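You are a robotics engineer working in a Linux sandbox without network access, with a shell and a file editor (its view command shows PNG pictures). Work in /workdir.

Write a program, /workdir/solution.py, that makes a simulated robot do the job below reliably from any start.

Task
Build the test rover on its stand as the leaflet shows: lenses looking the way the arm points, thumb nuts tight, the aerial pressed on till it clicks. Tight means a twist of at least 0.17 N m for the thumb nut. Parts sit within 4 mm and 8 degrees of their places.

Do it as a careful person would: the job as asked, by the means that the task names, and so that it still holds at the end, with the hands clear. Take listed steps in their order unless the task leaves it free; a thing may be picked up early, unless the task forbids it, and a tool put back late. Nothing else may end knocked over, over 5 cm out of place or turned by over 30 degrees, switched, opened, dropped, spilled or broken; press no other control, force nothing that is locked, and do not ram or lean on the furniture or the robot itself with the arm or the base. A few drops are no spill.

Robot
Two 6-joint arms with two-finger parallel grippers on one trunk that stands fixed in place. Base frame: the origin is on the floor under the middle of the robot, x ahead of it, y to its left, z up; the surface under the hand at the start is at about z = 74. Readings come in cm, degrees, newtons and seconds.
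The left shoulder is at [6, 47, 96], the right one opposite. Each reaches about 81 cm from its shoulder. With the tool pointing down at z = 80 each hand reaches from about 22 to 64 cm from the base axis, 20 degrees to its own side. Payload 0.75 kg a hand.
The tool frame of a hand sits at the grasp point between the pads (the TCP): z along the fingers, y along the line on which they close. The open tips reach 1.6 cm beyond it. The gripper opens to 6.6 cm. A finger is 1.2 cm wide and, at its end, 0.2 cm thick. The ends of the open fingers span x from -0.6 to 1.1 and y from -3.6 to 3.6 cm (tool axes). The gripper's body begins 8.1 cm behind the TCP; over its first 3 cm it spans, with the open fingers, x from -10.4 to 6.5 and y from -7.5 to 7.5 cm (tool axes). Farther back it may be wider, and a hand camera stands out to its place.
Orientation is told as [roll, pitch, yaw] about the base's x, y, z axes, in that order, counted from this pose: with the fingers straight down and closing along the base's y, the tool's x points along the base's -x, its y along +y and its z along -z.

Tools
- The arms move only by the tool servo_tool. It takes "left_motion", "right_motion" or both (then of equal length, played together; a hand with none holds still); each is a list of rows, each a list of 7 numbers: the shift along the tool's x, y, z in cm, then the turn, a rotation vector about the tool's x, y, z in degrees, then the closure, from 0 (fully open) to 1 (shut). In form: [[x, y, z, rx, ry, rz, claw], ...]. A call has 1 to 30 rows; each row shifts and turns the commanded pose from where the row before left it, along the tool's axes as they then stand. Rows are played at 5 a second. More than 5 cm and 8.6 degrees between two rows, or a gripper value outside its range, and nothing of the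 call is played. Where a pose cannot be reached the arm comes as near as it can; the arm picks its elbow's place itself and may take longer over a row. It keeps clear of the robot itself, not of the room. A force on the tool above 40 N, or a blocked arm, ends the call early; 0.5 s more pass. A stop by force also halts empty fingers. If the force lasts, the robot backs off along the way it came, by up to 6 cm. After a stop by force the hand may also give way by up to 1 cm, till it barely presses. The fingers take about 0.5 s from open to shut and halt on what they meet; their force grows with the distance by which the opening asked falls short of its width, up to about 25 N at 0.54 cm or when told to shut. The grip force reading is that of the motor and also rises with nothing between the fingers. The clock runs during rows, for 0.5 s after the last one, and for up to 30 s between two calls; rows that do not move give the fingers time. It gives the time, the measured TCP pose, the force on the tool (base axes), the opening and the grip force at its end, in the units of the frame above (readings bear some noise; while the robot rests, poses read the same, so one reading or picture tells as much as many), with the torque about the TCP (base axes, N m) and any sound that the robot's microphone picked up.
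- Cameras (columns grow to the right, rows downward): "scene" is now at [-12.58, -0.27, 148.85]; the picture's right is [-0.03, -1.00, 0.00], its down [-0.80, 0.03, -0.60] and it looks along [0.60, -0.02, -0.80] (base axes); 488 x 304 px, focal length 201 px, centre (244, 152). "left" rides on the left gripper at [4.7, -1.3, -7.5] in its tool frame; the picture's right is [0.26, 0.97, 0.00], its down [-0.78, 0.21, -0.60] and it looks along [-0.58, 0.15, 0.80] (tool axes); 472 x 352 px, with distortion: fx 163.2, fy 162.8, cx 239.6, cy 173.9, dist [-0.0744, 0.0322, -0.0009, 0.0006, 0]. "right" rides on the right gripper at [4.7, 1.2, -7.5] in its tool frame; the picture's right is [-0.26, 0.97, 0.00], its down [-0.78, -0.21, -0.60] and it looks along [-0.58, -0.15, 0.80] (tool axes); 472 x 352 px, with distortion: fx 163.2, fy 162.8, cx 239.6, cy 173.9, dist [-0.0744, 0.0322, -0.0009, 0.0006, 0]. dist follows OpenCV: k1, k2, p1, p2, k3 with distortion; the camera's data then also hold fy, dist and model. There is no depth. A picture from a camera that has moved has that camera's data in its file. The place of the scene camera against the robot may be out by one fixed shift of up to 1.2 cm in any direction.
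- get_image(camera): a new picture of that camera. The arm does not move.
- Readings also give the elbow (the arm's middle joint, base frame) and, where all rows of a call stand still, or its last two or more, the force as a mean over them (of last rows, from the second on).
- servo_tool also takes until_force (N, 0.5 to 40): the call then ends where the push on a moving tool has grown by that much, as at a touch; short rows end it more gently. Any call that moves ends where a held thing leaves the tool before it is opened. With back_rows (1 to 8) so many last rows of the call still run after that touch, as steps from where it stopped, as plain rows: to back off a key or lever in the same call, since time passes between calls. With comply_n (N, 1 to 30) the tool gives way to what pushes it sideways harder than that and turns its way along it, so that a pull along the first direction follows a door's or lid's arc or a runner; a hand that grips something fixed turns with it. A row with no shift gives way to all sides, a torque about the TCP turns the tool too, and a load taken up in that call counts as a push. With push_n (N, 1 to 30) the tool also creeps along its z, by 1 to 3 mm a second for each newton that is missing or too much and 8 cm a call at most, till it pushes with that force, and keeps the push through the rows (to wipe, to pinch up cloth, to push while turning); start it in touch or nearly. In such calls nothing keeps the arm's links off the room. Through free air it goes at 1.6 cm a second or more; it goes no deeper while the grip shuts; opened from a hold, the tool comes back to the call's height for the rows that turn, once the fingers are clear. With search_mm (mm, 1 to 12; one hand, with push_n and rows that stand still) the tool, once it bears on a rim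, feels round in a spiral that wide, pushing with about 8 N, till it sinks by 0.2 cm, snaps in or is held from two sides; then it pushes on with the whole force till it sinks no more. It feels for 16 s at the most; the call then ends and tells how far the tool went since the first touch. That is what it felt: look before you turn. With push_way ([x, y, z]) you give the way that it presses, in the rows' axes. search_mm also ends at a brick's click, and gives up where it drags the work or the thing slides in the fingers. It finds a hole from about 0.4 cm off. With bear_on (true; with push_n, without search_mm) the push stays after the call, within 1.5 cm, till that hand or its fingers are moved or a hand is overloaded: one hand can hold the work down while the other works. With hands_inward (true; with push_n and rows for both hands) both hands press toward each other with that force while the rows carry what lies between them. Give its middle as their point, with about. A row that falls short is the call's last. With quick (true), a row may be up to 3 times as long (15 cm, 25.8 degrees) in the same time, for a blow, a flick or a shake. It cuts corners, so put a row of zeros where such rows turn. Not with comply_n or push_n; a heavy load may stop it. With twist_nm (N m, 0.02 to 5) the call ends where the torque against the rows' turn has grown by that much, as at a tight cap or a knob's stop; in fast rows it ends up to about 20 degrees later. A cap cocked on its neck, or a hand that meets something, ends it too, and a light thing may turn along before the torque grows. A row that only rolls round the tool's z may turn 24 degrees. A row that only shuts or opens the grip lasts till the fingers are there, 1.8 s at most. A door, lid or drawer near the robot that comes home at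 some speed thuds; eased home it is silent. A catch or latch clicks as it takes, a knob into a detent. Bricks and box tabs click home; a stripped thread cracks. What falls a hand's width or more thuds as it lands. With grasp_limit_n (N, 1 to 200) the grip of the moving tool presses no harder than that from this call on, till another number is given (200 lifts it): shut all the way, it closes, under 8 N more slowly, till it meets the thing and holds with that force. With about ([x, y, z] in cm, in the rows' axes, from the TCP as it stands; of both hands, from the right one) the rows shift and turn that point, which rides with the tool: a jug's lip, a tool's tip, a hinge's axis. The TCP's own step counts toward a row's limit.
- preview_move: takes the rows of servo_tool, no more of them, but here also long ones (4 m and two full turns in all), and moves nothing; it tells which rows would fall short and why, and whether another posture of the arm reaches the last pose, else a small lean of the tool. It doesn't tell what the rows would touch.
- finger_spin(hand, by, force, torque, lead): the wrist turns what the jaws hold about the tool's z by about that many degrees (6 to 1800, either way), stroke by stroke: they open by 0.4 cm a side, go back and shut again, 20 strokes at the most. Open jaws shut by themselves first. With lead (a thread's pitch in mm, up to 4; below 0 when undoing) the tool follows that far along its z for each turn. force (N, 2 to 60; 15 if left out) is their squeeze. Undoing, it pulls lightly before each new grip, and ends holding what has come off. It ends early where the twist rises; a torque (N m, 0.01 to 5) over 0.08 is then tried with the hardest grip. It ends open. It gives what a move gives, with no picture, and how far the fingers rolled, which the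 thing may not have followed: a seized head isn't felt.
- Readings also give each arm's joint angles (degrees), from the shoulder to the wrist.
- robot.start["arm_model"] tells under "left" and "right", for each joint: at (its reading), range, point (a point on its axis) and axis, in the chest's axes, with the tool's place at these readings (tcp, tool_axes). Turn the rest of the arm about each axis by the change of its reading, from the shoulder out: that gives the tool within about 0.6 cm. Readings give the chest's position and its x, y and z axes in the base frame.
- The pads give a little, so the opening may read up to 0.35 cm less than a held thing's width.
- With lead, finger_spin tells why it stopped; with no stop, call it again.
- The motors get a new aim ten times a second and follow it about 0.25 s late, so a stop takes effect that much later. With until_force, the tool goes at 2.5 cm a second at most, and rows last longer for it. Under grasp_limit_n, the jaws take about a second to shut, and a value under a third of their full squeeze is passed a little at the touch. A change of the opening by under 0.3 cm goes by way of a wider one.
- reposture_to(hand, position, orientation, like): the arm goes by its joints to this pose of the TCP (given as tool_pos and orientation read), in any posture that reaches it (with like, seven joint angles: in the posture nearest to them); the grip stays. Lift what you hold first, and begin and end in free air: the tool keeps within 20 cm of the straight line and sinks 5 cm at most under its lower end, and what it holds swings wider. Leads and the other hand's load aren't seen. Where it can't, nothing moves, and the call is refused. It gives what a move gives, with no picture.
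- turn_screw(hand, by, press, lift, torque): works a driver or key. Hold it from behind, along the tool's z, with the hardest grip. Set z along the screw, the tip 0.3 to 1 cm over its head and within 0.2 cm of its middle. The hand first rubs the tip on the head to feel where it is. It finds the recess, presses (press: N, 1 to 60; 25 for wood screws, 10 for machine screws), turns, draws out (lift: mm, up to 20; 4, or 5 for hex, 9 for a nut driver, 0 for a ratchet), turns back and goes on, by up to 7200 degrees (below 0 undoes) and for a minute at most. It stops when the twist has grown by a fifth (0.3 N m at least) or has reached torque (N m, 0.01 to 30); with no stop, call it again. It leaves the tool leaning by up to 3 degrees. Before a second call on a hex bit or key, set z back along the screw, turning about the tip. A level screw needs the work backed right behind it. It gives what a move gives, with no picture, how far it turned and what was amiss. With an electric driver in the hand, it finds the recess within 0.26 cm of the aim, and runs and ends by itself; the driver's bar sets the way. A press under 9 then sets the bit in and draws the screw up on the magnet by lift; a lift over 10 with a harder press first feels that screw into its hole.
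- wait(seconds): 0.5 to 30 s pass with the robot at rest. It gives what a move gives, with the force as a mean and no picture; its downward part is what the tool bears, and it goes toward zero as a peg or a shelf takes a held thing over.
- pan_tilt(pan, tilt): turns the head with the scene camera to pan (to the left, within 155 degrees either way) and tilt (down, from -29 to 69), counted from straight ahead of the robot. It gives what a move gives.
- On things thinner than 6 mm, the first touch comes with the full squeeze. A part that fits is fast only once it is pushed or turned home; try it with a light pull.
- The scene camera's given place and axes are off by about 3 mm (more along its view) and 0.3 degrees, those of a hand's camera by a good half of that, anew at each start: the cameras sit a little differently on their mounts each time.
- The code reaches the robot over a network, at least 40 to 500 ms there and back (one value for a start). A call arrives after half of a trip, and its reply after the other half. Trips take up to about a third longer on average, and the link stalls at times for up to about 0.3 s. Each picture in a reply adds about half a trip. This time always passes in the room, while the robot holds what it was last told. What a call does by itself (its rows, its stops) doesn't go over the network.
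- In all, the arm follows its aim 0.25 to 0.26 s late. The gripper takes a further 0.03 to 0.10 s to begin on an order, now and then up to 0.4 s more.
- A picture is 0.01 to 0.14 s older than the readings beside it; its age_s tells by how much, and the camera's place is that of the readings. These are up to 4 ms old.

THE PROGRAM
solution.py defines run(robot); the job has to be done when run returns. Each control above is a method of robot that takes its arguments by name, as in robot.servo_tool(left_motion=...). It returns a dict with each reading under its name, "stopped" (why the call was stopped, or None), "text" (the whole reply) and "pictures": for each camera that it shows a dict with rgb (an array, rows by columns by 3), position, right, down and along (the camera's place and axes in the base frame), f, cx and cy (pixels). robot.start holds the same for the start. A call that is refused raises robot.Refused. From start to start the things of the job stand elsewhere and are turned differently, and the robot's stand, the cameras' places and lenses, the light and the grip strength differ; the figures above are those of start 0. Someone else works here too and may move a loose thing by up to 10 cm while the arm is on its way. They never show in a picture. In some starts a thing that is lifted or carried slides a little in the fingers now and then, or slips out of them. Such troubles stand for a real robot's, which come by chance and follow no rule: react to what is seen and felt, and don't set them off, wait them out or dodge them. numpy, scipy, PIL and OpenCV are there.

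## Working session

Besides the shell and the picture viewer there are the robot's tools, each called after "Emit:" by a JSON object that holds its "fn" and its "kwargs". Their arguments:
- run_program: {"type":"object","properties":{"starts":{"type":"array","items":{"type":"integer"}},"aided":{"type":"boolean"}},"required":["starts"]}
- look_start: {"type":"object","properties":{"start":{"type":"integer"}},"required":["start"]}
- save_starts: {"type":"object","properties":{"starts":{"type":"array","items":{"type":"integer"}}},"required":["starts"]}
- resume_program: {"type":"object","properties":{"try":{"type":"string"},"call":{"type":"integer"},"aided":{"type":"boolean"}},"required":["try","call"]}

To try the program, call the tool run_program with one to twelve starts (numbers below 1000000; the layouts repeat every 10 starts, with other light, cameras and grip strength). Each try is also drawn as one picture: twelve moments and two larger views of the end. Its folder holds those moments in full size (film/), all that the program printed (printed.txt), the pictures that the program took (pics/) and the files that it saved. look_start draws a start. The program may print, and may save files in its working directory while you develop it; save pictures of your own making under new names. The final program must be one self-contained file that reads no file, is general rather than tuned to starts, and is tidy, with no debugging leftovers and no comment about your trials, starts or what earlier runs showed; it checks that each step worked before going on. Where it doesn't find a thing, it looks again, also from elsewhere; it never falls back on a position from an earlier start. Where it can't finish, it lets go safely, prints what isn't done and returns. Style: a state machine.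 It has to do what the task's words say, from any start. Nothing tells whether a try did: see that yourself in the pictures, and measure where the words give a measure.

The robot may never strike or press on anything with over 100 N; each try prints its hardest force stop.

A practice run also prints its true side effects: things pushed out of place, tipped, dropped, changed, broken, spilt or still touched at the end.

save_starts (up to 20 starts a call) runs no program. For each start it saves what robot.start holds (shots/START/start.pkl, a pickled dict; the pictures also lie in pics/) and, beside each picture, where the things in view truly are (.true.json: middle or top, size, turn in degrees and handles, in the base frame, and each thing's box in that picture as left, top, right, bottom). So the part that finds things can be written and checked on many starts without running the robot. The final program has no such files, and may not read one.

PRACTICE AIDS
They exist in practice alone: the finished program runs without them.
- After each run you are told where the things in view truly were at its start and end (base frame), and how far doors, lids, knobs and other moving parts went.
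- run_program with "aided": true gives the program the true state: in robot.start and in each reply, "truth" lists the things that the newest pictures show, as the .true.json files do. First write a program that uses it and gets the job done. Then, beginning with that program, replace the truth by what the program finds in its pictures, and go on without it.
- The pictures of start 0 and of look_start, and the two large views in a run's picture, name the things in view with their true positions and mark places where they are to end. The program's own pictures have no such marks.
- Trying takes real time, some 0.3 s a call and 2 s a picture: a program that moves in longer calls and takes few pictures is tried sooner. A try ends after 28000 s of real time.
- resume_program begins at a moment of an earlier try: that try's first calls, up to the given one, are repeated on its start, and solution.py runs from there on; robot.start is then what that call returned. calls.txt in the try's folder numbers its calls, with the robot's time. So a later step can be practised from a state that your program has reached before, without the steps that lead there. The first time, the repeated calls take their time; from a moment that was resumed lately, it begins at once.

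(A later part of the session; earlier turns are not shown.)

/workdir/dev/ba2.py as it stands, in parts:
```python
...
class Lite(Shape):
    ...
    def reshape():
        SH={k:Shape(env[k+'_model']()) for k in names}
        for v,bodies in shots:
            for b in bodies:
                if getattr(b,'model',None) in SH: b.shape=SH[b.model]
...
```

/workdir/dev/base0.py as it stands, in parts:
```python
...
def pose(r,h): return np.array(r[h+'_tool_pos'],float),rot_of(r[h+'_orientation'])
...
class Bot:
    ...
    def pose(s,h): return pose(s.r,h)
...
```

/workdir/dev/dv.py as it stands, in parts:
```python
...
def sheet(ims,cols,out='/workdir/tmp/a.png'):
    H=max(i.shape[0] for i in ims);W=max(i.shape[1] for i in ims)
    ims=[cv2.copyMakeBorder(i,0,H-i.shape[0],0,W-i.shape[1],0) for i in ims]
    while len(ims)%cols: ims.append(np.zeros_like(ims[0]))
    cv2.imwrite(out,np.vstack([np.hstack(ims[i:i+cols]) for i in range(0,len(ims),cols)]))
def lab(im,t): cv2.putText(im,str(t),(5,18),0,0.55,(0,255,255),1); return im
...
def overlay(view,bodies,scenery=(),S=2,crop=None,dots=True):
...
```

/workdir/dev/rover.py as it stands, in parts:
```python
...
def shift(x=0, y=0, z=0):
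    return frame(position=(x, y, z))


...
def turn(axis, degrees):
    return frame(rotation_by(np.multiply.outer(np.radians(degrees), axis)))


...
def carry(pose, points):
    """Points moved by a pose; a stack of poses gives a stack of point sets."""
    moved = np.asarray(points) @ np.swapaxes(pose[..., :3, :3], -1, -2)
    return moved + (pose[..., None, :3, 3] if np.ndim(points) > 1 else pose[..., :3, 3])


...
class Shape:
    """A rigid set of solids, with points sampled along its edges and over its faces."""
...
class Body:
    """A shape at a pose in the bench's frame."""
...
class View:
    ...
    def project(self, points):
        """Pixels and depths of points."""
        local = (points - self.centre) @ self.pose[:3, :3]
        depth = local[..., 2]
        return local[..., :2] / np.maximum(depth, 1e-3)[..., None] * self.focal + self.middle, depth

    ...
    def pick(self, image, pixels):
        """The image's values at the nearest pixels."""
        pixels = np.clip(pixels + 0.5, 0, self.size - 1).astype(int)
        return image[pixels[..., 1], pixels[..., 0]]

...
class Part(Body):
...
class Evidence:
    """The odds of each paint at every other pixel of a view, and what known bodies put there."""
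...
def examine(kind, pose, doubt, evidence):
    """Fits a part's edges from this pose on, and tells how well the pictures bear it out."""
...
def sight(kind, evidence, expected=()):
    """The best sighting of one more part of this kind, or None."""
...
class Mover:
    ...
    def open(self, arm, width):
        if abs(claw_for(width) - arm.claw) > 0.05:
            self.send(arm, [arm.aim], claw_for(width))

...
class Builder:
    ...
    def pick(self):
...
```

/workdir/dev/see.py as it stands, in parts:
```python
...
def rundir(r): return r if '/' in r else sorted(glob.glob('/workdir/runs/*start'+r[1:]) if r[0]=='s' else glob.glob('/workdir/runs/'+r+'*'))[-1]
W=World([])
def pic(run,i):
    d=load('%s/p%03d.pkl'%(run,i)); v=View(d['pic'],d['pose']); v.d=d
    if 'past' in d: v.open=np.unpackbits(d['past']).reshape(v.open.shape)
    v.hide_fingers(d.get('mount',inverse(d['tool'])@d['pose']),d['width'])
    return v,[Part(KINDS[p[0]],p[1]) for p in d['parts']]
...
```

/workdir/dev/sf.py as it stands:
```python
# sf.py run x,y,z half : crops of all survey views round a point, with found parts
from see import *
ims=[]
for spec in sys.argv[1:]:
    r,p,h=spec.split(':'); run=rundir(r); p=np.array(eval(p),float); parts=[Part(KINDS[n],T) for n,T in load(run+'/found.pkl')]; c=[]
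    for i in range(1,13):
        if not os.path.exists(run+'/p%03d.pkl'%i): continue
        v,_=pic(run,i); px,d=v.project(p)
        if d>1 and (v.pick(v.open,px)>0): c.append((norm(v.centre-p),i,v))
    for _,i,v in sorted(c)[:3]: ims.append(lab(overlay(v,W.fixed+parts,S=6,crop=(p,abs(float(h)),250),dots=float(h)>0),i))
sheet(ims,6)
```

Emit:
{"fn": "run_program", "kwargs": {"starts": [110,111,112,113,114,115,117,118]}}

```text
start 110: the program ran to its end; ended at 152 s after 72 calls; force stops 0; side effects: none; picture: runs/037_start110/film.png
truly, at the start (base frame, cm): rover chassis middle [41.9, 15.0, 78.1], turned -90.0 degrees; wheel leg middle [66.8, 22.5, 79.9], turned -7.0 degrees; wheel leg middle [56.8, 15.7, 80.4], turned -90.0 degrees; wheel leg middle [50.5, 5.3, 78.9], turned -174.0 degrees; wheel leg middle [53.5, 33.0, 78.8], turned -23.0 degrees; wheel leg middle [63.2, 15.7, 80.4], turned 90.0 degrees; wheel leg middle [63.2, 7.7, 80.4], turned 90.0 degrees; rover battery middle [44.5, -26.9, 76.5], turned -56.0 degrees; rover computer middle [38.3, -52.0, 76.5], turned 82.0 degrees; rover deck middle [60.5, -50.3, 76.3], turned -90.0 degrees; solar wing middle [47.3, -40.8, 76.7], turned -90.0 degrees; solar wing middle [47.3, -55.3, 76.7], turned -90.0 degrees; camera mast middle [39.0, -0.3, 80.8], turned -90.0 degrees; camera head middle [34.1, -10.0, 76.7], turned 167.0 degrees; dish aerial middle [32.3, -20.4, 76.3], turned -112.0 degrees; coring arm middle [35.8, -32.2, 75.9], turned 116.0 degrees
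truly, at the end (base frame, cm): rover chassis middle [41.9, 15.0, 78.1], turned -90.0 degrees; wheel leg middle [66.8, 22.5, 79.9], turned -7.0 degrees; wheel leg middle [56.8, 15.7, 80.4], turned -90.0 degrees; wheel leg middle [50.5, 5.3, 78.9], turned -174.0 degrees; wheel leg middle [53.5, 33.0, 78.8], turned -23.0 degrees; wheel leg middle [63.2, 15.7, 80.4], turned 90.0 degrees; wheel leg middle [63.2, 7.7, 80.4], turned 90.0 degrees; rover battery middle [44.5, -26.9, 76.5], turned -56.0 degrees; rover computer middle [38.3, -52.0, 76.5], turned 82.0 degrees; rover deck middle [60.5, -50.3, 76.3], turned -90.0 degrees; solar wing middle [47.3, -40.8, 76.7], turned -90.0 degrees; solar wing middle [47.3, -55.3, 76.7], turned -90.0 degrees; camera mast middle [39.0, -0.3, 80.8], turned -90.0 degrees; camera head middle [34.1, -10.0, 76.7], turned 167.0 degrees; dish aerial middle [32.3, -20.4, 76.3], turned -112.0 degrees; coring arm middle [35.8, -32.2, 75.9], turned 116.0 degrees

start 111: the program ran to its end; ended at 82 s after 38 calls; force stops 0; side effects: none; picture: runs/037_start111/film.png
truly, at the start (base frame, cm): rover chassis middle [42.0, 35.0, 78.1], turned -90.0 degrees; wheel leg middle [56.8, 43.7, 80.4], turned -90.0 degrees; wheel leg middle [56.8, 35.7, 80.4], turned -90.0 degrees; wheel leg middle [58.4, 19.6, 79.8], turned -154.0 degrees; wheel leg middle [63.2, 43.7, 80.4], turned 90.0 degrees; wheel leg middle [63.2, 35.7, 80.4], turned 90.0 degrees; wheel leg middle [63.2, 27.7, 80.4], turned 90.0 degrees; rover battery middle [34.1, -34.8, 76.5], turned 20.0 degrees; rover computer middle [38.5, -25.3, 76.5], turned -90.0 degrees; rover deck middle [60.5, -30.3, 76.3], turned -90.0 degrees; solar wing middle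 [47.3, -20.8, 76.7], turned -90.0 degrees; solar wing middle [47.3, -35.3, 76.7], turned -90.0 degrees; camera mast middle [39.0, 19.7, 80.8], turned -90.0 degrees; camera head middle [45.6, 17.0, 76.7], turned -89.0 degrees; dish aerial middle [43.7, -1.5, 77.3], turned -88.0 degrees; coring arm middle [32.4, 15.9, 75.0], turned 61.0 degrees
truly, at the end (base frame, cm): rover chassis middle [42.0, 35.0, 78.1], turned -90.0 degrees; wheel leg middle [56.8, 43.7, 80.4], turned -90.0 degrees; wheel leg middle [56.8, 35.7, 80.4], turned -90.0 degrees; wheel leg middle [58.4, 19.6, 79.8], turned -154.0 degrees; wheel leg middle [63.2, 43.7, 80.4], turned 90.0 degrees; wheel leg middle [63.2, 35.7, 80.4], turned 90.0 degrees; wheel leg middle [63.2, 27.7, 80.4], turned 90.0 degrees; rover battery middle [34.1, -34.8, 76.5], turned 20.0 degrees; rover computer middle [38.5, -25.3, 76.5], turned -90.0 degrees; rover deck middle [60.5, -30.3, 76.3], turned -90.0 degrees; solar wing middle [47.3, -20.8, 76.7], turned -90.0 degrees; solar wing middle [47.3, -35.3, 76.7], turned -90.0 degrees; camera mast middle [39.0, 19.7, 80.8], turned -90.0 degrees; camera head middle [45.6, 17.0, 76.7], turned -89.0 degrees; dish aerial middle [43.7, -1.5, 77.3], turned -88.0 degrees; coring arm middle [32.4, 15.9, 75.0], turned 61.0 degrees

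start 112: the program ran to its end; ended at 184 s after 75 calls; force stops 0; side effects: none; picture: runs/037_start112/film.png
truly, at the start (base frame, cm): rover chassis middle [40.4, 28.7, 78.1], turned -132.0 degrees; wheel leg middle [57.8, 41.3, 78.8], turned -177.0 degrees; wheel leg middle [47.7, 11.2, 79.8], turned 93.0 degrees; wheel leg middle [63.0, 9.1, 79.8], turned 167.0 degrees; wheel leg middle [63.2, 33.7, 80.4], turned 90.0 degrees; wheel leg middle [63.2, 25.7, 80.4], turned 90.0 degrees; wheel leg middle [63.2, 17.7, 80.4], turned 90.0 degrees; rover battery middle [36.6, -49.5, 76.5], turned -150.0 degrees; rover computer middle [44.0, -20.1, 76.5], turned -179.0 degrees; rover deck middle [60.5, -40.3, 76.3], turned -90.0 degrees; solar wing middle [47.3, -30.8, 76.7], turned -90.0 degrees; solar wing middle [47.3, -45.3, 76.7], turned -90.0 degrees; camera mast middle [39.0, 9.7, 80.8], turned -90.0 degrees; camera head middle [45.1, -7.4, 76.7], turned 86.0 degrees; dish aerial middle [34.8, -7.0, 77.3], turned 42.0 degrees; coring arm middle [35.7, -26.6, 75.9], turned -31.0 degrees
truly, at the end (base frame, cm): rover chassis middle [40.4, 28.7, 78.1], turned -132.0 degrees; wheel leg middle [57.8, 41.3, 78.8], turned -177.0 degrees; wheel leg middle [47.7, 11.2, 79.8], turned 93.0 degrees; wheel leg middle [63.0, 9.1, 79.8], turned 167.0 degrees; wheel leg middle [63.2, 33.7, 80.4], turned 90.0 degrees; wheel leg middle [63.2, 25.7, 80.4], turned 90.0 degrees; wheel leg middle [63.2, 17.7, 80.4], turned 90.0 degrees; rover battery middle [36.6, -49.5, 76.5], turned -150.0 degrees; rover computer middle [44.0, -20.1, 76.5], turned -179.0 degrees; rover deck middle [60.5, -40.3, 76.3], turned -90.0 degrees; solar wing middle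 [47.3, -30.8, 76.7], turned -90.0 degrees; solar wing middle [47.3, -45.3, 76.7], turned -90.0 degrees; camera mast middle [39.0, 9.7, 80.8], turned -90.0 degrees; camera head middle [45.1, -7.4, 76.7], turned 86.0 degrees; dish aerial middle [34.8, -7.0, 77.3], turned 42.0 degrees; coring arm middle [35.7, -26.6, 75.9], turned -31.0 degrees

start 113: the program ran to its end; ended at 116 s after 58 calls; force stops 0; side effects: none; picture: runs/037_start113/film.png
truly, at the start (base frame, cm): rover chassis middle [37.0, 30.0, 78.1], turned -90.0 degrees; wheel leg middle [49.7, 41.4, 79.8], turned 169.0 degrees; wheel leg middle [51.8, 30.7, 80.4], turned -90.0 degrees; wheel leg middle [48.0, 14.5, 77.4], turned -100.0 degrees; wheel leg middle [58.2, 38.7, 80.4], turned 90.0 degrees; wheel leg middle [58.2, 30.7, 80.4], turned 90.0 degrees; wheel leg middle [58.2, 22.7, 80.4], turned 90.0 degrees; rover battery middle [31.3, -43.4, 76.5], turned 147.0 degrees; rover computer middle [39.8, -12.0, 76.5], turned -129.0 degrees; rover deck middle [55.5, -35.3, 76.3], turned -90.0 degrees; solar wing middle [42.3, -25.8, 76.7], turned -90.0 degrees; solar wing middle [42.3, -40.3, 76.7], turned -90.0 degrees; camera mast middle [34.0, 14.7, 80.8], turned -90.0 degrees; camera head middle [38.5, 1.8, 76.7], turned 54.0 degrees; dish aerial middle [39.3, 14.6, 77.3], turned -13.0 degrees; coring arm middle [30.1, -13.3, 75.9], turned -46.0 degrees
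truly, at the end (base frame, cm): rover chassis middle [37.0, 30.0, 78.1], turned -90.0 degrees; wheel leg middle [49.7, 41.4, 79.8], turned 169.0 degrees; wheel leg middle [51.8, 30.7, 80.4], turned -90.0 degrees; wheel leg middle [48.0, 14.5, 77.4], turned -100.0 degrees; wheel leg middle [58.2, 38.7, 80.4], turned 90.0 degrees; wheel leg middle [58.2, 30.7, 80.4], turned 90.0 degrees; wheel leg middle [58.2, 22.7, 80.4], turned 90.0 degrees; rover battery middle [31.3, -43.4, 76.5], turned 147.0 degrees; rover computer middle [39.8, -12.0, 76.5], turned -129.0 degrees; rover deck middle [55.5, -35.3, 76.3], turned -90.0 degrees; solar wing middle [42.3, -25.8, 76.7], turned -90.0 degrees; solar wing middle [42.3, -40.3, 76.7], turned -90.0 degrees; camera mast middle [34.0, 14.7, 80.8], turned -90.0 degrees; camera head middle [38.5, 1.8, 76.7], turned 54.0 degrees; dish aerial middle [39.3, 14.6, 77.3], turned -13.0 degrees; coring arm middle [30.1, -13.3, 75.9], turned -46.0 degrees

start 114: the program ran to its end; ended at 77 s after 31 calls; force stops 0; side effects: none; picture: runs/037_start114/film.png
truly, at the start (base frame, cm): rover chassis middle [44.9, 9.4, 78.1], turned -85.0 degrees; wheel leg middle [56.8, 13.7, 80.4], turned -90.0 degrees; wheel leg middle [56.8, 5.7, 80.4], turned -90.0 degrees; wheel leg middle [56.8, -2.3, 80.4], turned -90.0 degrees; wheel leg middle [57.2, 22.1, 78.8], turned -93.0 degrees; wheel leg middle [63.2, 5.7, 80.4], turned 90.0 degrees; wheel leg middle [63.2, -2.3, 80.4], turned 90.0 degrees; rover battery middle [36.0, -62.0, 76.5], turned 19.0 degrees; rover computer middle [44.8, -25.7, 76.5], turned 4.0 degrees; rover deck middle [60.5, -60.3, 76.3], turned -90.0 degrees; solar wing middle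 [47.0, -56.7, 76.4], turned -112.0 degrees; solar wing middle [38.1, -74.3, 75.2], turned -88.0 degrees; camera mast middle [39.0, -10.3, 80.8], turned -90.0 degrees; camera head middle [45.6, -18.5, 76.7], turned 145.0 degrees; dish aerial middle [33.0, -39.2, 76.3], turned -4.0 degrees; coring arm middle [47.2, -38.9, 75.9], turned 153.0 degrees
truly, at the end (base frame, cm): rover chassis middle [44.9, 9.4, 78.1], turned -85.0 degrees; wheel leg middle [56.8, 13.7, 80.4], turned -90.0 degrees; wheel leg middle [56.8, 5.7, 80.4], turned -90.0 degrees; wheel leg middle [56.8, -2.3, 80.4], turned -90.0 degrees; wheel leg middle [57.2, 22.1, 78.8], turned -93.0 degrees; wheel leg middle [63.2, 5.7, 80.4], turned 90.0 degrees; wheel leg middle [63.2, -2.3, 80.4], turned 90.0 degrees; rover battery middle [36.0, -62.0, 76.5], turned 19.0 degrees; rover computer middle [44.8, -25.7, 76.5], turned 4.0 degrees; rover deck middle [60.5, -60.3, 76.3], turned -90.0 degrees; solar wing middle [47.0, -56.7, 76.4], turned -112.0 degrees; camera mast middle [39.0, -10.3, 80.8], turned -90.0 degrees; camera head middle [45.6, -18.5, 76.7], turned 145.0 degrees; dish aerial middle [33.0, -39.2, 76.3], turned -4.0 degrees; coring arm middle [47.2, -38.9, 75.9], turned 153.0 degrees; thumb nut middle [65.6, -23.2, 75.9], turned -152.0 degrees

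start 115: the program ran to its end; ended at 37 s after 29 calls; force stops 0; side effects: none; picture: runs/037_start115/film.png
truly, at the start (base frame, cm): rover chassis middle [42.0, 15.0, 78.1], turned -90.0 degrees; wheel leg middle [56.8, 23.7, 80.4], turned -90.0 degrees; wheel leg middle [53.8, 12.6, 80.4], turned 133.0 degrees; wheel leg middle [45.2, -7.2, 79.8], turned -92.0 degrees; wheel leg middle [49.4, 31.5, 78.8], turned 97.0 degrees; wheel leg middle [65.0, 24.2, 80.4], turned -5.0 degrees; wheel leg middle [63.2, 7.7, 80.4], turned 90.0 degrees; rover battery middle [34.8, -60.1, 76.5], turned -112.0 degrees; rover computer middle [56.4, -33.4, 76.5], turned 115.0 degrees; rover deck middle [60.5, -50.3, 76.3], turned -90.0 degrees; solar wing middle [47.3, -40.8, 76.7], turned -90.0 degrees; solar wing middle [46.9, -56.0, 76.7], turned 84.0 degrees; camera mast middle [39.0, -0.3, 80.8], turned -90.0 degrees; camera head middle [36.4, -10.5, 76.7], turned -143.0 degrees; dish aerial middle [44.7, -23.2, 77.3], turned 87.0 degrees; coring arm middle [38.7, -35.0, 75.9], turned -107.0 degrees
truly, at the end (base frame, cm): rover chassis middle [42.0, 15.0, 78.1], turned -90.0 degrees; wheel leg middle [56.8, 23.7, 80.4], turned -90.0 degrees; wheel leg middle [53.8, 12.6, 80.4], turned 133.0 degrees; wheel leg middle [45.2, -7.2, 79.8], turned -92.0 degrees; wheel leg middle [49.4, 31.5, 78.8], turned 97.0 degrees; wheel leg middle [65.0, 24.2, 80.4], turned -5.0 degrees; wheel leg middle [63.2, 7.7, 80.4], turned 90.0 degrees; rover battery middle [34.8, -60.1, 76.5], turned -112.0 degrees; rover computer middle [56.4, -33.4, 76.5], turned 115.0 degrees; rover deck middle [60.5, -50.3, 76.3], turned -90.0 degrees; solar wing middle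 [47.3, -40.8, 76.7], turned -90.0 degrees; solar wing middle [46.9, -56.0, 76.7], turned 84.0 degrees; camera mast middle [39.0, -0.3, 80.8], turned -90.0 degrees; camera head middle [36.4, -10.5, 76.7], turned -143.0 degrees; dish aerial middle [44.7, -23.2, 77.3], turned 87.0 degrees; coring arm middle [38.7, -35.0, 75.9], turned -107.0 degrees

start 117: the program ran to its end; ended at 42 s after 29 calls; force stops 0; side effects: none; picture: runs/037_start117/film.png
truly, at the start (base frame, cm): rover chassis middle [39.5, 19.6, 78.1], turned -129.0 degrees; wheel leg middle [56.8, 23.7, 80.4], turned -90.0 degrees; wheel leg middle [56.8, 15.7, 80.4], turned -90.0 degrees; wheel leg middle [47.6, -0.3, 79.8], turned 13.0 degrees; wheel leg middle [63.2, 23.7, 80.4], turned 90.0 degrees; wheel leg middle [63.2, 15.7, 80.4], turned 90.0 degrees; wheel leg middle [63.2, 7.7, 80.4], turned 90.0 degrees; rover battery middle [34.0, -64.1, 76.2], turned 79.0 degrees; rover computer middle [37.4, -41.1, 76.5], turned -13.0 degrees; rover deck middle [60.5, -50.3, 76.3], turned -90.0 degrees; solar wing middle [47.3, -40.8, 76.7], turned -90.0 degrees; solar wing middle [45.3, -59.5, 76.1], turned 68.0 degrees; camera mast middle [39.0, -0.3, 80.8], turned -90.0 degrees; camera head middle [35.8, -7.6, 76.7], turned 64.0 degrees; dish aerial middle [33.3, -17.3, 76.3], turned 40.0 degrees; coring arm middle [42.6, -20.7, 75.9], turned 95.0 degrees
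truly, at the end (base frame, cm): rover chassis middle [39.5, 19.6, 78.1], turned -129.0 degrees; wheel leg middle [56.8, 23.7, 80.4], turned -90.0 degrees; wheel leg middle [56.8, 15.7, 80.4], turned -90.0 degrees; wheel leg middle [47.6, -0.3, 79.8], turned 13.0 degrees; wheel leg middle [63.2, 23.7, 80.4], turned 90.0 degrees; wheel leg middle [63.2, 15.7, 80.4], turned 90.0 degrees; wheel leg middle [63.2, 7.7, 80.4], turned 90.0 degrees; rover battery middle [34.0, -64.1, 76.2], turned 79.0 degrees; rover computer middle [37.4, -41.1, 76.5], turned -13.0 degrees; rover deck middle [60.5, -50.3, 76.3], turned -90.0 degrees; solar wing middle [47.3, -40.8, 76.7], turned -90.0 degrees; solar wing middle [45.3, -59.5, 76.1], turned 68.0 degrees; camera mast middle [39.0, -0.3, 80.8], turned -90.0 degrees; camera head middle [35.8, -7.6, 76.7], turned 64.0 degrees; dish aerial middle [33.3, -17.3, 76.3], turned 40.0 degrees; coring arm middle [42.6, -20.7, 75.9], turned 95.0 degrees

start 118: the program ran to its end; ended at 33 s after 28 calls; force stops 0; side effects: none; picture: runs/037_start118/film.png
truly, at the start (base frame, cm): rover chassis middle [37.0, 30.0, 78.1], turned -90.0 degrees; wheel leg middle [40.5, 9.3, 79.8], turned 2.0 degrees; wheel leg middle [51.8, 30.7, 80.4], turned -90.0 degrees; wheel leg middle [51.8, 22.7, 80.4], turned -90.0 degrees; wheel leg middle [47.4, 45.4, 79.8], turned 8.0 degrees; wheel leg middle [58.2, 30.7, 80.4], turned 90.0 degrees; wheel leg middle [58.2, 22.7, 80.4], turned 90.0 degrees; rover battery middle [39.5, -9.2, 76.5], turned -80.0 degrees; rover computer middle [29.6, -21.3, 76.5], turned 17.0 degrees; rover deck middle [55.5, -35.3, 76.3], turned -90.0 degrees; solar wing middle [42.3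, -25.8, 76.7], turned -90.0 degrees; solar wing middle [42.3, -40.3, 76.7], turned -90.0 degrees; camera mast middle [34.0, 14.7, 80.8], turned -90.0 degrees; camera head middle [31.5, 4.0, 76.7], turned 54.0 degrees; dish aerial middle [40.5, 0.5, 77.3], turned 89.0 degrees; coring arm middle [26.1, -30.1, 74.9], turned -55.0 degrees
truly, at the end (base frame, cm): rover chassis middle [37.0, 30.0, 78.1], turned -90.0 degrees; wheel leg middle [40.5, 9.3, 79.8], turned 2.0 degrees; wheel leg middle [51.8, 30.7, 80.4], turned -90.0 degrees; wheel leg middle [51.8, 22.7, 80.4], turned -90.0 degrees; wheel leg middle [47.4, 45.4, 79.8], turned 8.0 degrees; wheel leg middle [58.2, 30.7, 80.4], turned 90.0 degrees; wheel leg middle [58.2, 22.7, 80.4], turned 90.0 degrees; rover battery middle [39.5, -9.2, 76.5], turned -80.0 degrees; rover computer middle [29.6, -21.3, 76.5], turned 17.0 degrees; rover deck middle [55.5, -35.3, 76.3], turned -90.0 degrees; solar wing middle [42.3, -25.8, 76.7], turned -90.0 degrees; solar wing middle [42.3, -40.3, 76.7], turned -90.0 degrees; camera mast middle [34.0, 14.7, 80.8], turned -90.0 degrees; camera head middle [31.5, 4.0, 76.7], turned 54.0 degrees; dish aerial middle [40.5, 0.5, 77.3], turned 89.0 degrees; coring arm middle [26.1, -30.1, 74.9], turned -55.0 degrees
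```

```bash
cd /workdir/dev; for s in 110 111 112 113 114 115 117 118; do echo "== $s"; ./sm 037s$s 0 9999 "admit (wheel|thumb)" 4 | sed 's/admit //; s/wheel //' | cut -c1-170 | tr '\n' ';'; echo; done
```

```text
== 110
29 leg [.8 32. 5.3] .85 up 1.00;29 leg [7.2 24. 5.3] .75 up 1.00;29 leg [7.2 32. 5.3] .89 up 1.00;29 leg [-2.4 49.3 3.7] .92 up 1.00;29 leg [-5.5 21.6 3.8] .84 up .50;29 leg [7.6 36.3 2.] .64 up -.10;29 thumb nut [7.5 -11.6 .9] .93 up 1.00;29 thumb nut [12. 1.9 .6] .96 up 1.00;72 END cpu 67;
== 111
28 leg [.8 32. 5.3] .90 up 1.00;28 leg [.8 40. 5.3] .84 up 1.00;28 leg [7.2 24. 5.3] .83 up 1.00;28 leg [7.2 32. 5.3] .85 up 1.00;28 leg [7.2 40. 5.3] .72 up 1.00;28 leg [2.5 15.8 4.7] .86 up 1.00;28 thumb nut [8.2 8.3 .9] .91 up 1.00;28 thumb nut [-.8 46.9 -.1] .94 up 1.00;38 END cpu 54;
== 112
28 leg [7.2 24. 5.3] .78 up 1.00;28 leg [7.2 32. 5.3] .84 up 1.00;28 leg [7.3 40. 5.3] .94 up 1.00;28 leg [6.9 15.5 4.8] .77 up 1.00;28 leg [-8.2 17.5 4.5] .89 up 1.00;28 leg [1.9 47.6 3.6] .93 up 1.00;28 thumb nut [9.1 2.3 .9] .97 up 1.00;28 thumb nut [-23.1 20.1 -0.] .87 up .63;75 thumb nut [-23. 20.2 -.2] .88 up .61;75 END cpu 69;
== 113
28 leg [.9 32. 5.3] .88 up 1.00;28 leg [7.2 24. 5.3] .85 up 1.00;28 leg [7.3 32. 5.3] .90 up 1.00;28 leg [7.1 40. 5.3] .95 up 1.00;28 leg [-1.2 42.7 4.7] .89 up 1.00;28 leg [-2.9 15.9 2.1] .94 up -.26;28 thumb nut [10.7 -10.9 .9] .97 up 1.00;55 thumb nut [-24.4 7.6 -.3] .77 up .10;58 END cpu 53;
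== 114
29 leg [.8 24. 5.4] .78 up 1.00;29 leg [.9 32. 5.3] .83 up 1.00;29 leg [.8 40. 5.3] .91 up 1.00;29 leg [7.2 32. 5.3] .86 up 1.00;29 leg [7.2 24. 5.3] .79 up 1.00;29 leg [1.2 48.3 3.9] .95 up 1.00;29 thumb nut [9.7 3.1 .9] .95 up 1.00;29 thumb nut [8.7 21.9 .3] .79 up -.60;31 END cpu 45;
== 115
29 leg [.8 40. 5.4] .88 up 1.00;29 leg [-6.7 47.9 3.9] .94 up 1.00;29 leg [7.2 24. 5.3] .74 up 1.00;29 leg [-2.2 28.9 5.1] .89 up 1.00;29 leg [-10.8 9.1 4.7] .82 up 1.00;29 leg [9.2 40.4 5.2] .79 up 1.00;29 thumb nut [-25.1 25.8 -.1] .92 up 1.00;29 thumb nut [8.2 -4.8 .9] .92 up 1.00;29 END cpu 49;
== 117
29 leg [.8 31.9 5.4] .89 up 1.00;29 leg [.7 40. 5.4] .97 up 1.00;29 leg [7.1 23.9 5.4] .87 up 1.00;29 leg [7.1 31.9 5.3] .90 up 1.00;29 leg [7.1 40. 5.4] .95 up 1.00;29 leg [-8.4 16. 4.9] .85 up 1.00;29 thumb nut [1.3 47.8 -.1] .98 up 1.00;29 thumb nut [10.5 -14.5 .9] .93 up 1.00;29 END cpu 38;
== 118
28 leg [.9 24. 5.3] .90 up 1.00;28 leg [.9 32. 5.3] .88 up 1.00;28 leg [7.2 24. 5.3] .83 up 1.00;28 leg [7.2 32. 5.3] .85 up 1.00;28 leg [-3.5 46.9 4.5] .94 up 1.00;28 leg [-10.4 10.7 4.7] .84 up 1.00;28 thumb nut [7.8 12.1 .9] .95 up 1.00;28 thumb nut [3.7 50. -.1] .98 up 1.00;28 END cpu 41;
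```

```bash
cd /workdir/dev; for s in 110 111 112 113 114; do echo "== $s"; ./sm 037s$s 0 9999 "admit" 4 | grep -v "leg\|nut" | sed 's/admit //; s/ up 1.00//' | cut -c1-170 | tr '\n' ';'; echo; done; grep -A12 '"wheel leg"' /workdir/shots/0/pics/000_scene.true.json | tr -d ' \n' | cut -c1-300; ./py see.py 037_start110 5 6 7 14 15 16 17 21 c=9 at=10,39,5 N=350 d=0
```

```text
== 110
29 chassis [-14. 31.4 3.2] .92;29 deck [4.4 -33.9 1.3] .97;29 solar wing [-8.8 -38.9 1.7] .79;29 solar wing [-8.7 -24.5 1.7] .73;29 battery [-11.5 -10.4 1.5] .92;29 computer [-17.7 -35.6 1.5] .88;29 coring arm [-20.2 -15.8 .9] .93 up -.00;29 dish [-23.7 -4.1 1.3] .95;29 mast [-17. 16. 5.8] .90;29 red aerial [-17. -7.9 4.] .95;29 camera head [-21.9 6.4 1.6] .91;72 END cpu 67;
== 111
28 chassis [-14. 31.3 3.2] .94;28 deck [4.5 -33.5 1.4] .95;28 solar wing [-8.7 -38.7 1.8] .65;28 solar wing [-8.6 -24.3 1.7] .67;28 battery [-21.9 -38.4 1.5] .90;28 computer [-17.4 -28.6 1.6] .87;28 coring arm [-23.7 12.2 -.1] .89 up .00;28 dish [-12.5 -5.2 2.2] .94;28 mast [-17. 16. 5.8] .76;28 red aerial [-17. -8. 4.] .93;28 camera head [-10.4 13.3 1.6] .90;32 solar wing [-8.7 -38.9 1.7] .81;38 solar wing [-8.6 -24.3 1.7] .64;38 END cpu 54;
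== 112
28 chassis [-15.5 35. 3.2] .92;28 deck [4.5 -34.1 1.3] .98;28 solar wing [-8.7 -39. 1.7] .92;28 solar wing [-8.7 -24.5 1.7] .75;28 battery [-19.4 -43.3 1.5] .95;28 computer [-12. -13.8 1.5] .79;28 coring arm [-20.3 -20.3 .9] .94 up -.00;28 dish [-21.2 -.7 2.3] .93;28 mast [-17. 16. 5.8] .80;28 red aerial [-17. -8. 4.] .95;70 camera head [-9.5 -.6 3.] .64 up -.24;75 END cpu 69;
== 113
28 chassis [-13.9 31.4 3.1] .93;28 deck [4.6 -34. 1.3] .96;28 solar wing [-8.7 -24.5 1.7] .82;28 solar wing [-8.7 -39. 1.7] .89;28 battery [-19.7 -42.2 1.5] .98;28 computer [-11.2 -10.7 1.4] .82;28 coring arm [-20.9 -11.9 .9] .96 up -.00;28 dish [-11.6 15.9 2.3] .97;28 mast [-17. 16.1 5.8] .82;28 red aerial [-17. -7.9 4.] .97;28 camera head [-12.4 3.2 1.6] .83;58 END cpu 53;
== 114
29 chassis [-11.1 35.7 3.2] .83;29 deck [4.6 -34. 1.2] .98;29 solar wing [-9. -30.4 1.3] .89 up .97;29 solar wing [-17.8 -48.1 .3] .89 up .98;29 battery [-20. -35.8 1.5] .86;29 computer [-11.2 .6 1.5] .84;29 coring arm [-8.8 -12.6 .9] .96 up -.00;29 dish [-23. -12.9 1.2] .95;29 mast [-17. 16. 5.8] .79;29 red aerial [-17. -8. 4.] .96;29 camera head [-10.4 7.8 1.6] .88;31 END cpu 45;
{"time_s":0.0,"things":[{"name":"roverchassis","centre":[41.9,15.0,78.1],"size":[21.4,12.7,6.3],"yaw":-90.0,"tilt":0,"foot_top_z":[75.0,81.3],"box":[180,138,231,164]},{"name":"wheelleg","centre":[66.8,22.6,79.9],"size":[6.0,5.8,9.7],"yaw":-7.0,"tilt":41,"foot_top_z":[74.3,85.5]},{"name":"wheelleg","
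```

View /workdir/tmp/a.png

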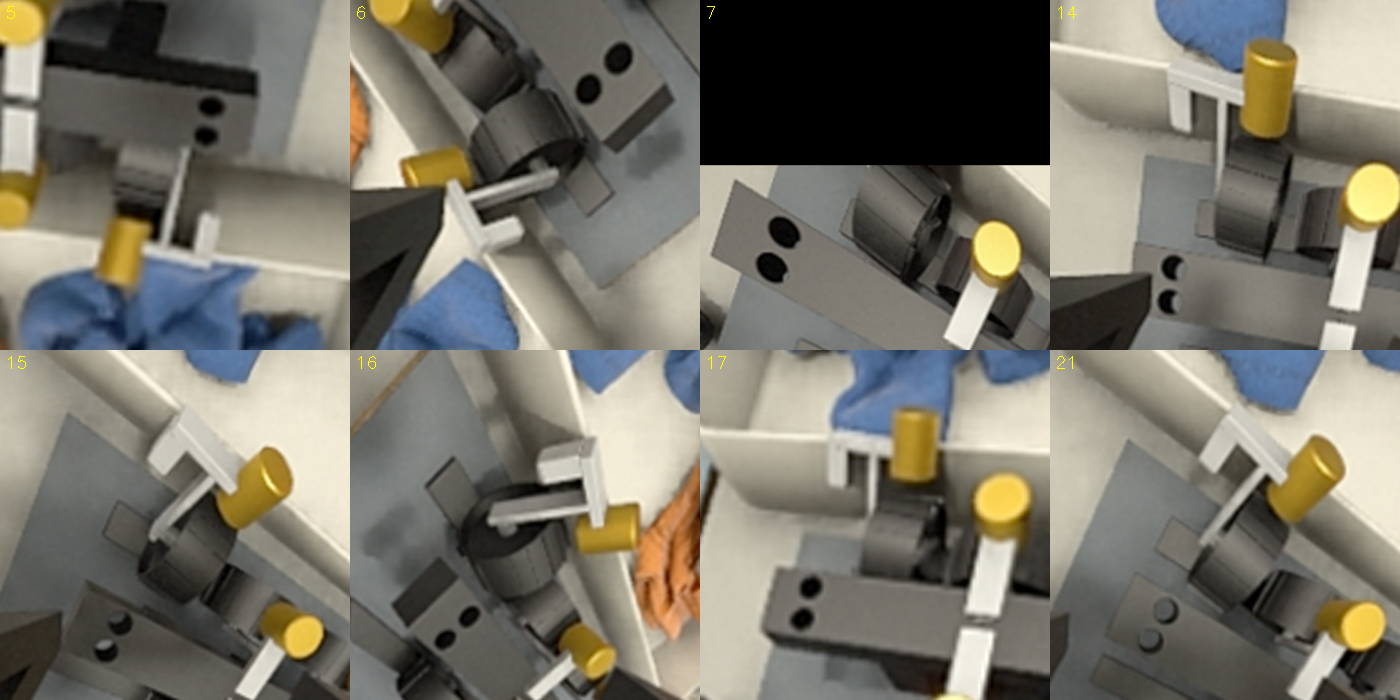

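```bash
cd /workdir/dev; cat > t4.py <<'E'
from see import *
ims=[]
for s in (110,111,112,113,114,115,117,118):
    run=rundir('037_start%d'%s); v,_=pic(run,4 if s not in(110,) else 5)
    best=None
    for i in range(3,9):
        v,_=pic(run,i); P=np.array([(x,y,7.) for x in (15,22,30) for y in (10,20,30,40,50)]); px,d=v.project(P); sc=((d>1)&(v.pick(v.open,px)>0)).sum()
        if best is None or sc>best[0]: best=sc,v
    v=best[1]; X,Y=np.mgrid[40:0:-.16,60:4:-.16]; px,d=v.project(np.stack([X,Y,7+0*X],-1).reshape(-1,3))
    im=cv2.remap(np.uint8(v.rgb),np.float32(px.reshape(*X.shape,2)),None,cv2.INTER_LINEAR).copy()
    cv2.line(im,(0,int(27/.16)),(350,int(27/.16)),(255,0,0),1)
    ims.append(lab(im,str(s)))
sheet(ims,4)
E
./py t4.py; cp ../tmp/a.png ../tmp/b.png; ./py see.py 037_start112 3 8 9 13 14 15 16 17 c=6 at=-10.9,-1.1,2 N=175 d=0 n=8; cp ../tmp/a.png ../tmp/c.png;  ./py sf.py 037_start114:8.7,21.9,.3:4 037_start114:-24.6,9.3,0:4 037_start113:-24.4,7.6,0:-4 037_start111:-8.7,-24.5,1.7:8; ./py -c "
from PIL import Image
a=[Image.open('/workdir/tmp/%s.png'%k) for k in 'bca']; W=max(i.width for i in a); o=Image.new('RGB',(W,sum(i.height for i in a))); y=0
for i in a: o.paste(i,(0,y)); y+=i.height
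o.save('/workdir/tmp/a.png')"
```

```text
(no output)
```

View /workdir/tmp/a.png

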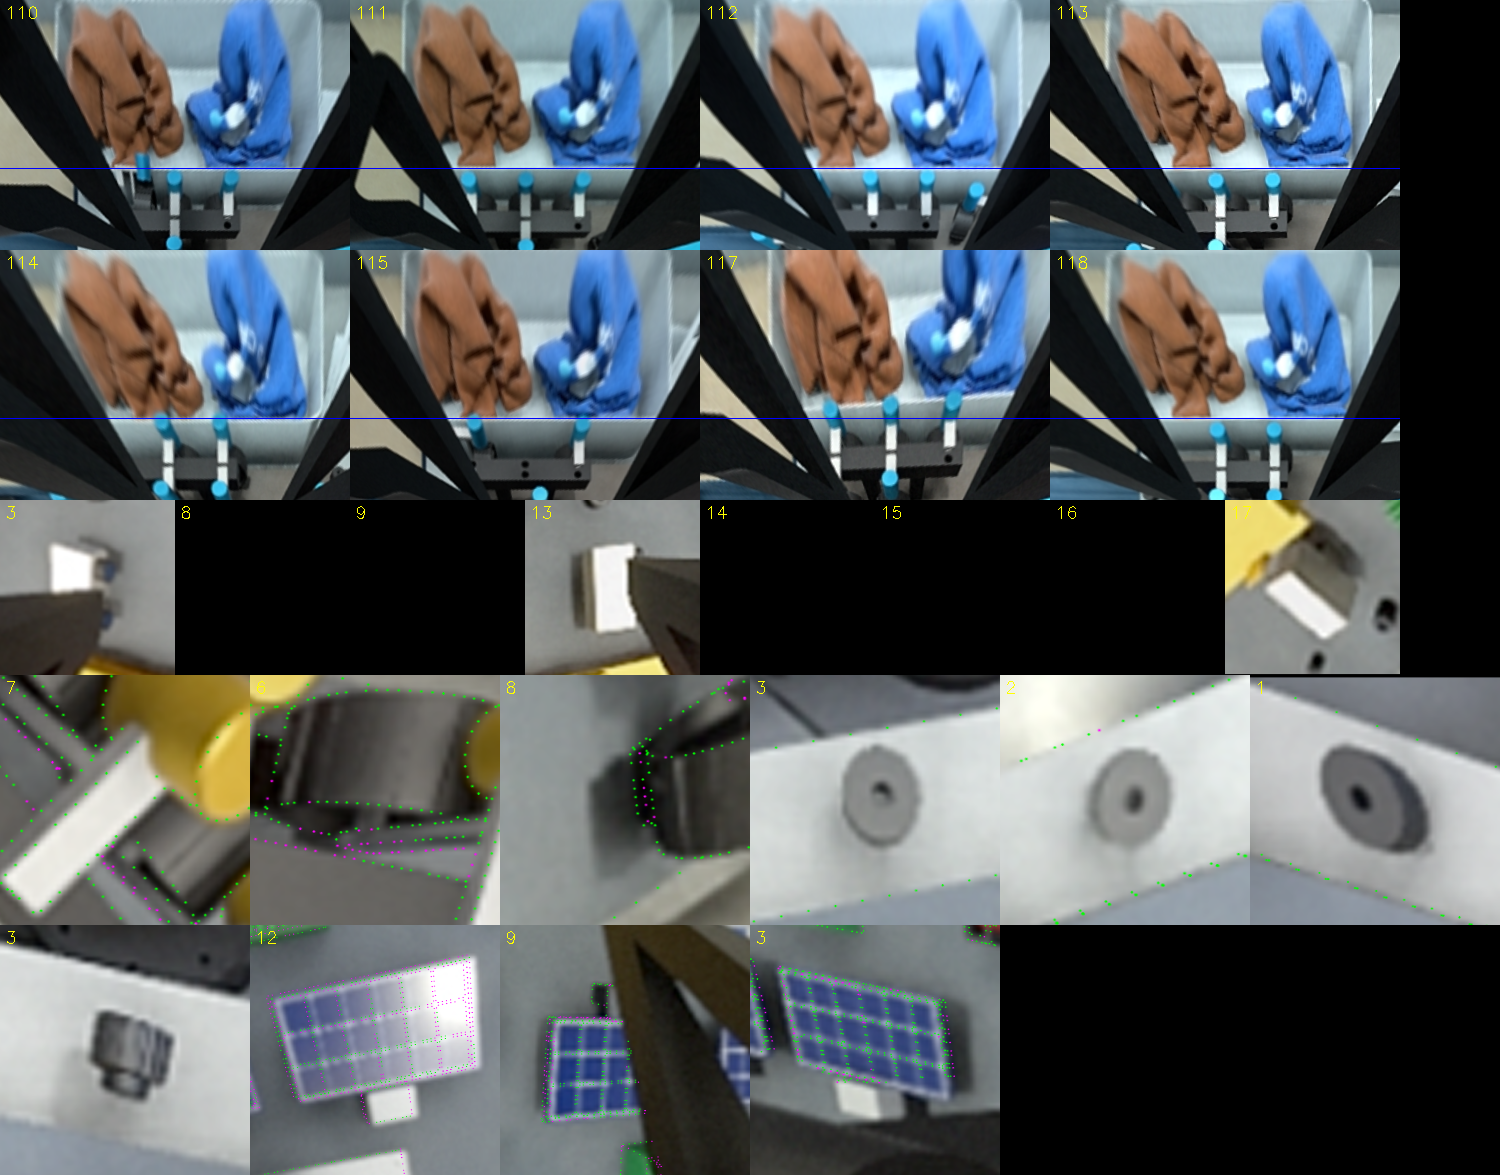

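```bash
cd /workdir/dev; ./lg 037s112 26 75 100 | grep -E "look|admit c" | awk '{printf "%s:%s%s ", $1,$3,substr($4,1,1)}'; echo; cat > t4.py <<'E'
from see import *
run=rundir('037_start112'); T=shift(-10.9,-1.1,1.7)@turn(EZ,86)@shift(*-HEAD.shape.middle)
ims=[]
for ids in ((14,15,16,17),(29,30,31,32)):
    ev=[]
    for i in ids:
        v,parts=pic(run,i); ev.append(Evidence(v,W.fixed+[p for p in parts if p.kind is not HEAD]))
    s=examine(HEAD,T,RESTING,ev); print('true',s[:3],np.round(DEV[-1],2))
    for k in range(2): r=sight(HEAD,ev); print(r[:3],carry(r.pose,HEAD.shape.middle).round(1),r.pose[2,2].round(2))
    ims+=[lab(overlay(e.view,[Part(HEAD,s.pose)],S=3,crop=((-10.9,-1.1,2),6,300)),i) for e,i in zip(ev,ids)]
sheet(ims,4)
# basket rim
run=rundir('037_start110')
b=Body('rim',Shape(box(WHITE,(0,.3),(14,48),(-.5,0))),shift(14.3,0,8))
for z in np.arange(6,10,.5):
    r=[]
    for i in (5,6,14,15,16,17):
        v,_=pic(run,i); X,Y=np.mgrid[11:17:.05,41:49:.5]; px,d=v.project(np.stack([X,Y,z+0*X],-1).reshape(-1,3))
        p=cv2.remap(np.float32(v.rgb).mean(2),np.float32(px.reshape(*X.shape,2)),None,cv2.INTER_LINEAR).mean(1); r.append(X[np.gradient(p).argmax(),0])
    print(z,np.round(r,2))
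E
./py t4.py
```

```text
26:12r 28:13r 28:chassis[ 28:computer[ 28:coringa 30:14r 32:15r 34:16r 36:17r 39:18l 41:19l 43:20l 45:21l 47:22l 49:23l 53:24r 55:25r 58:26r 60:27r 62:28r 64:29r 66:30r 68:31r 70:32r 70:camerah 73:33l 75:34l 
true (np.float64(0.0), np.False_, np.float64(0.0)) [0. 0. 0. 0.]
(np.float64(1058.7696923259402), np.False_, np.float64(0.3275075931949717)) [ 29.  -43.3   0.4] 0.63
(np.float64(1241.8225232020432), np.False_, np.float64(0.4271520585221379)) [ 23.7 -42.2   7.2] 0.7
true (np.float64(115.69696728891546), np.False_, np.float64(0.2976410493475142)) [ 0.3  -1.21  1.37 33.  ]
(np.float64(193.7185809455785), np.False_, np.float64(0.6088465674048251)) [ 27.8 -43.8   1. ] -0.95
(np.float64(197.3296161570645), np.False_, np.float64(0.5917158438918041)) [ 28.2 -44.4   0.7] 1.0
6.0 [13.85 13.85 13.7  13.6  13.8  13.8 ]
6.5 [13.35 13.55 13.45 13.6  13.55 13.45]
7.0 [12.8  13.3  13.2  13.45 13.25 13.05]
7.5 [12.3  13.05 12.95 13.3  13.   12.7 ]
8.0 [11.75 12.8  12.7  13.15 12.7  12.3 ]
8.5 [11.2  12.5  12.45 13.   12.4  11.95]
9.0 [16.55 12.25 12.2  12.85 12.15 11.55]
9.5 [16.   12.   11.95 12.7  11.95 11.15]
```

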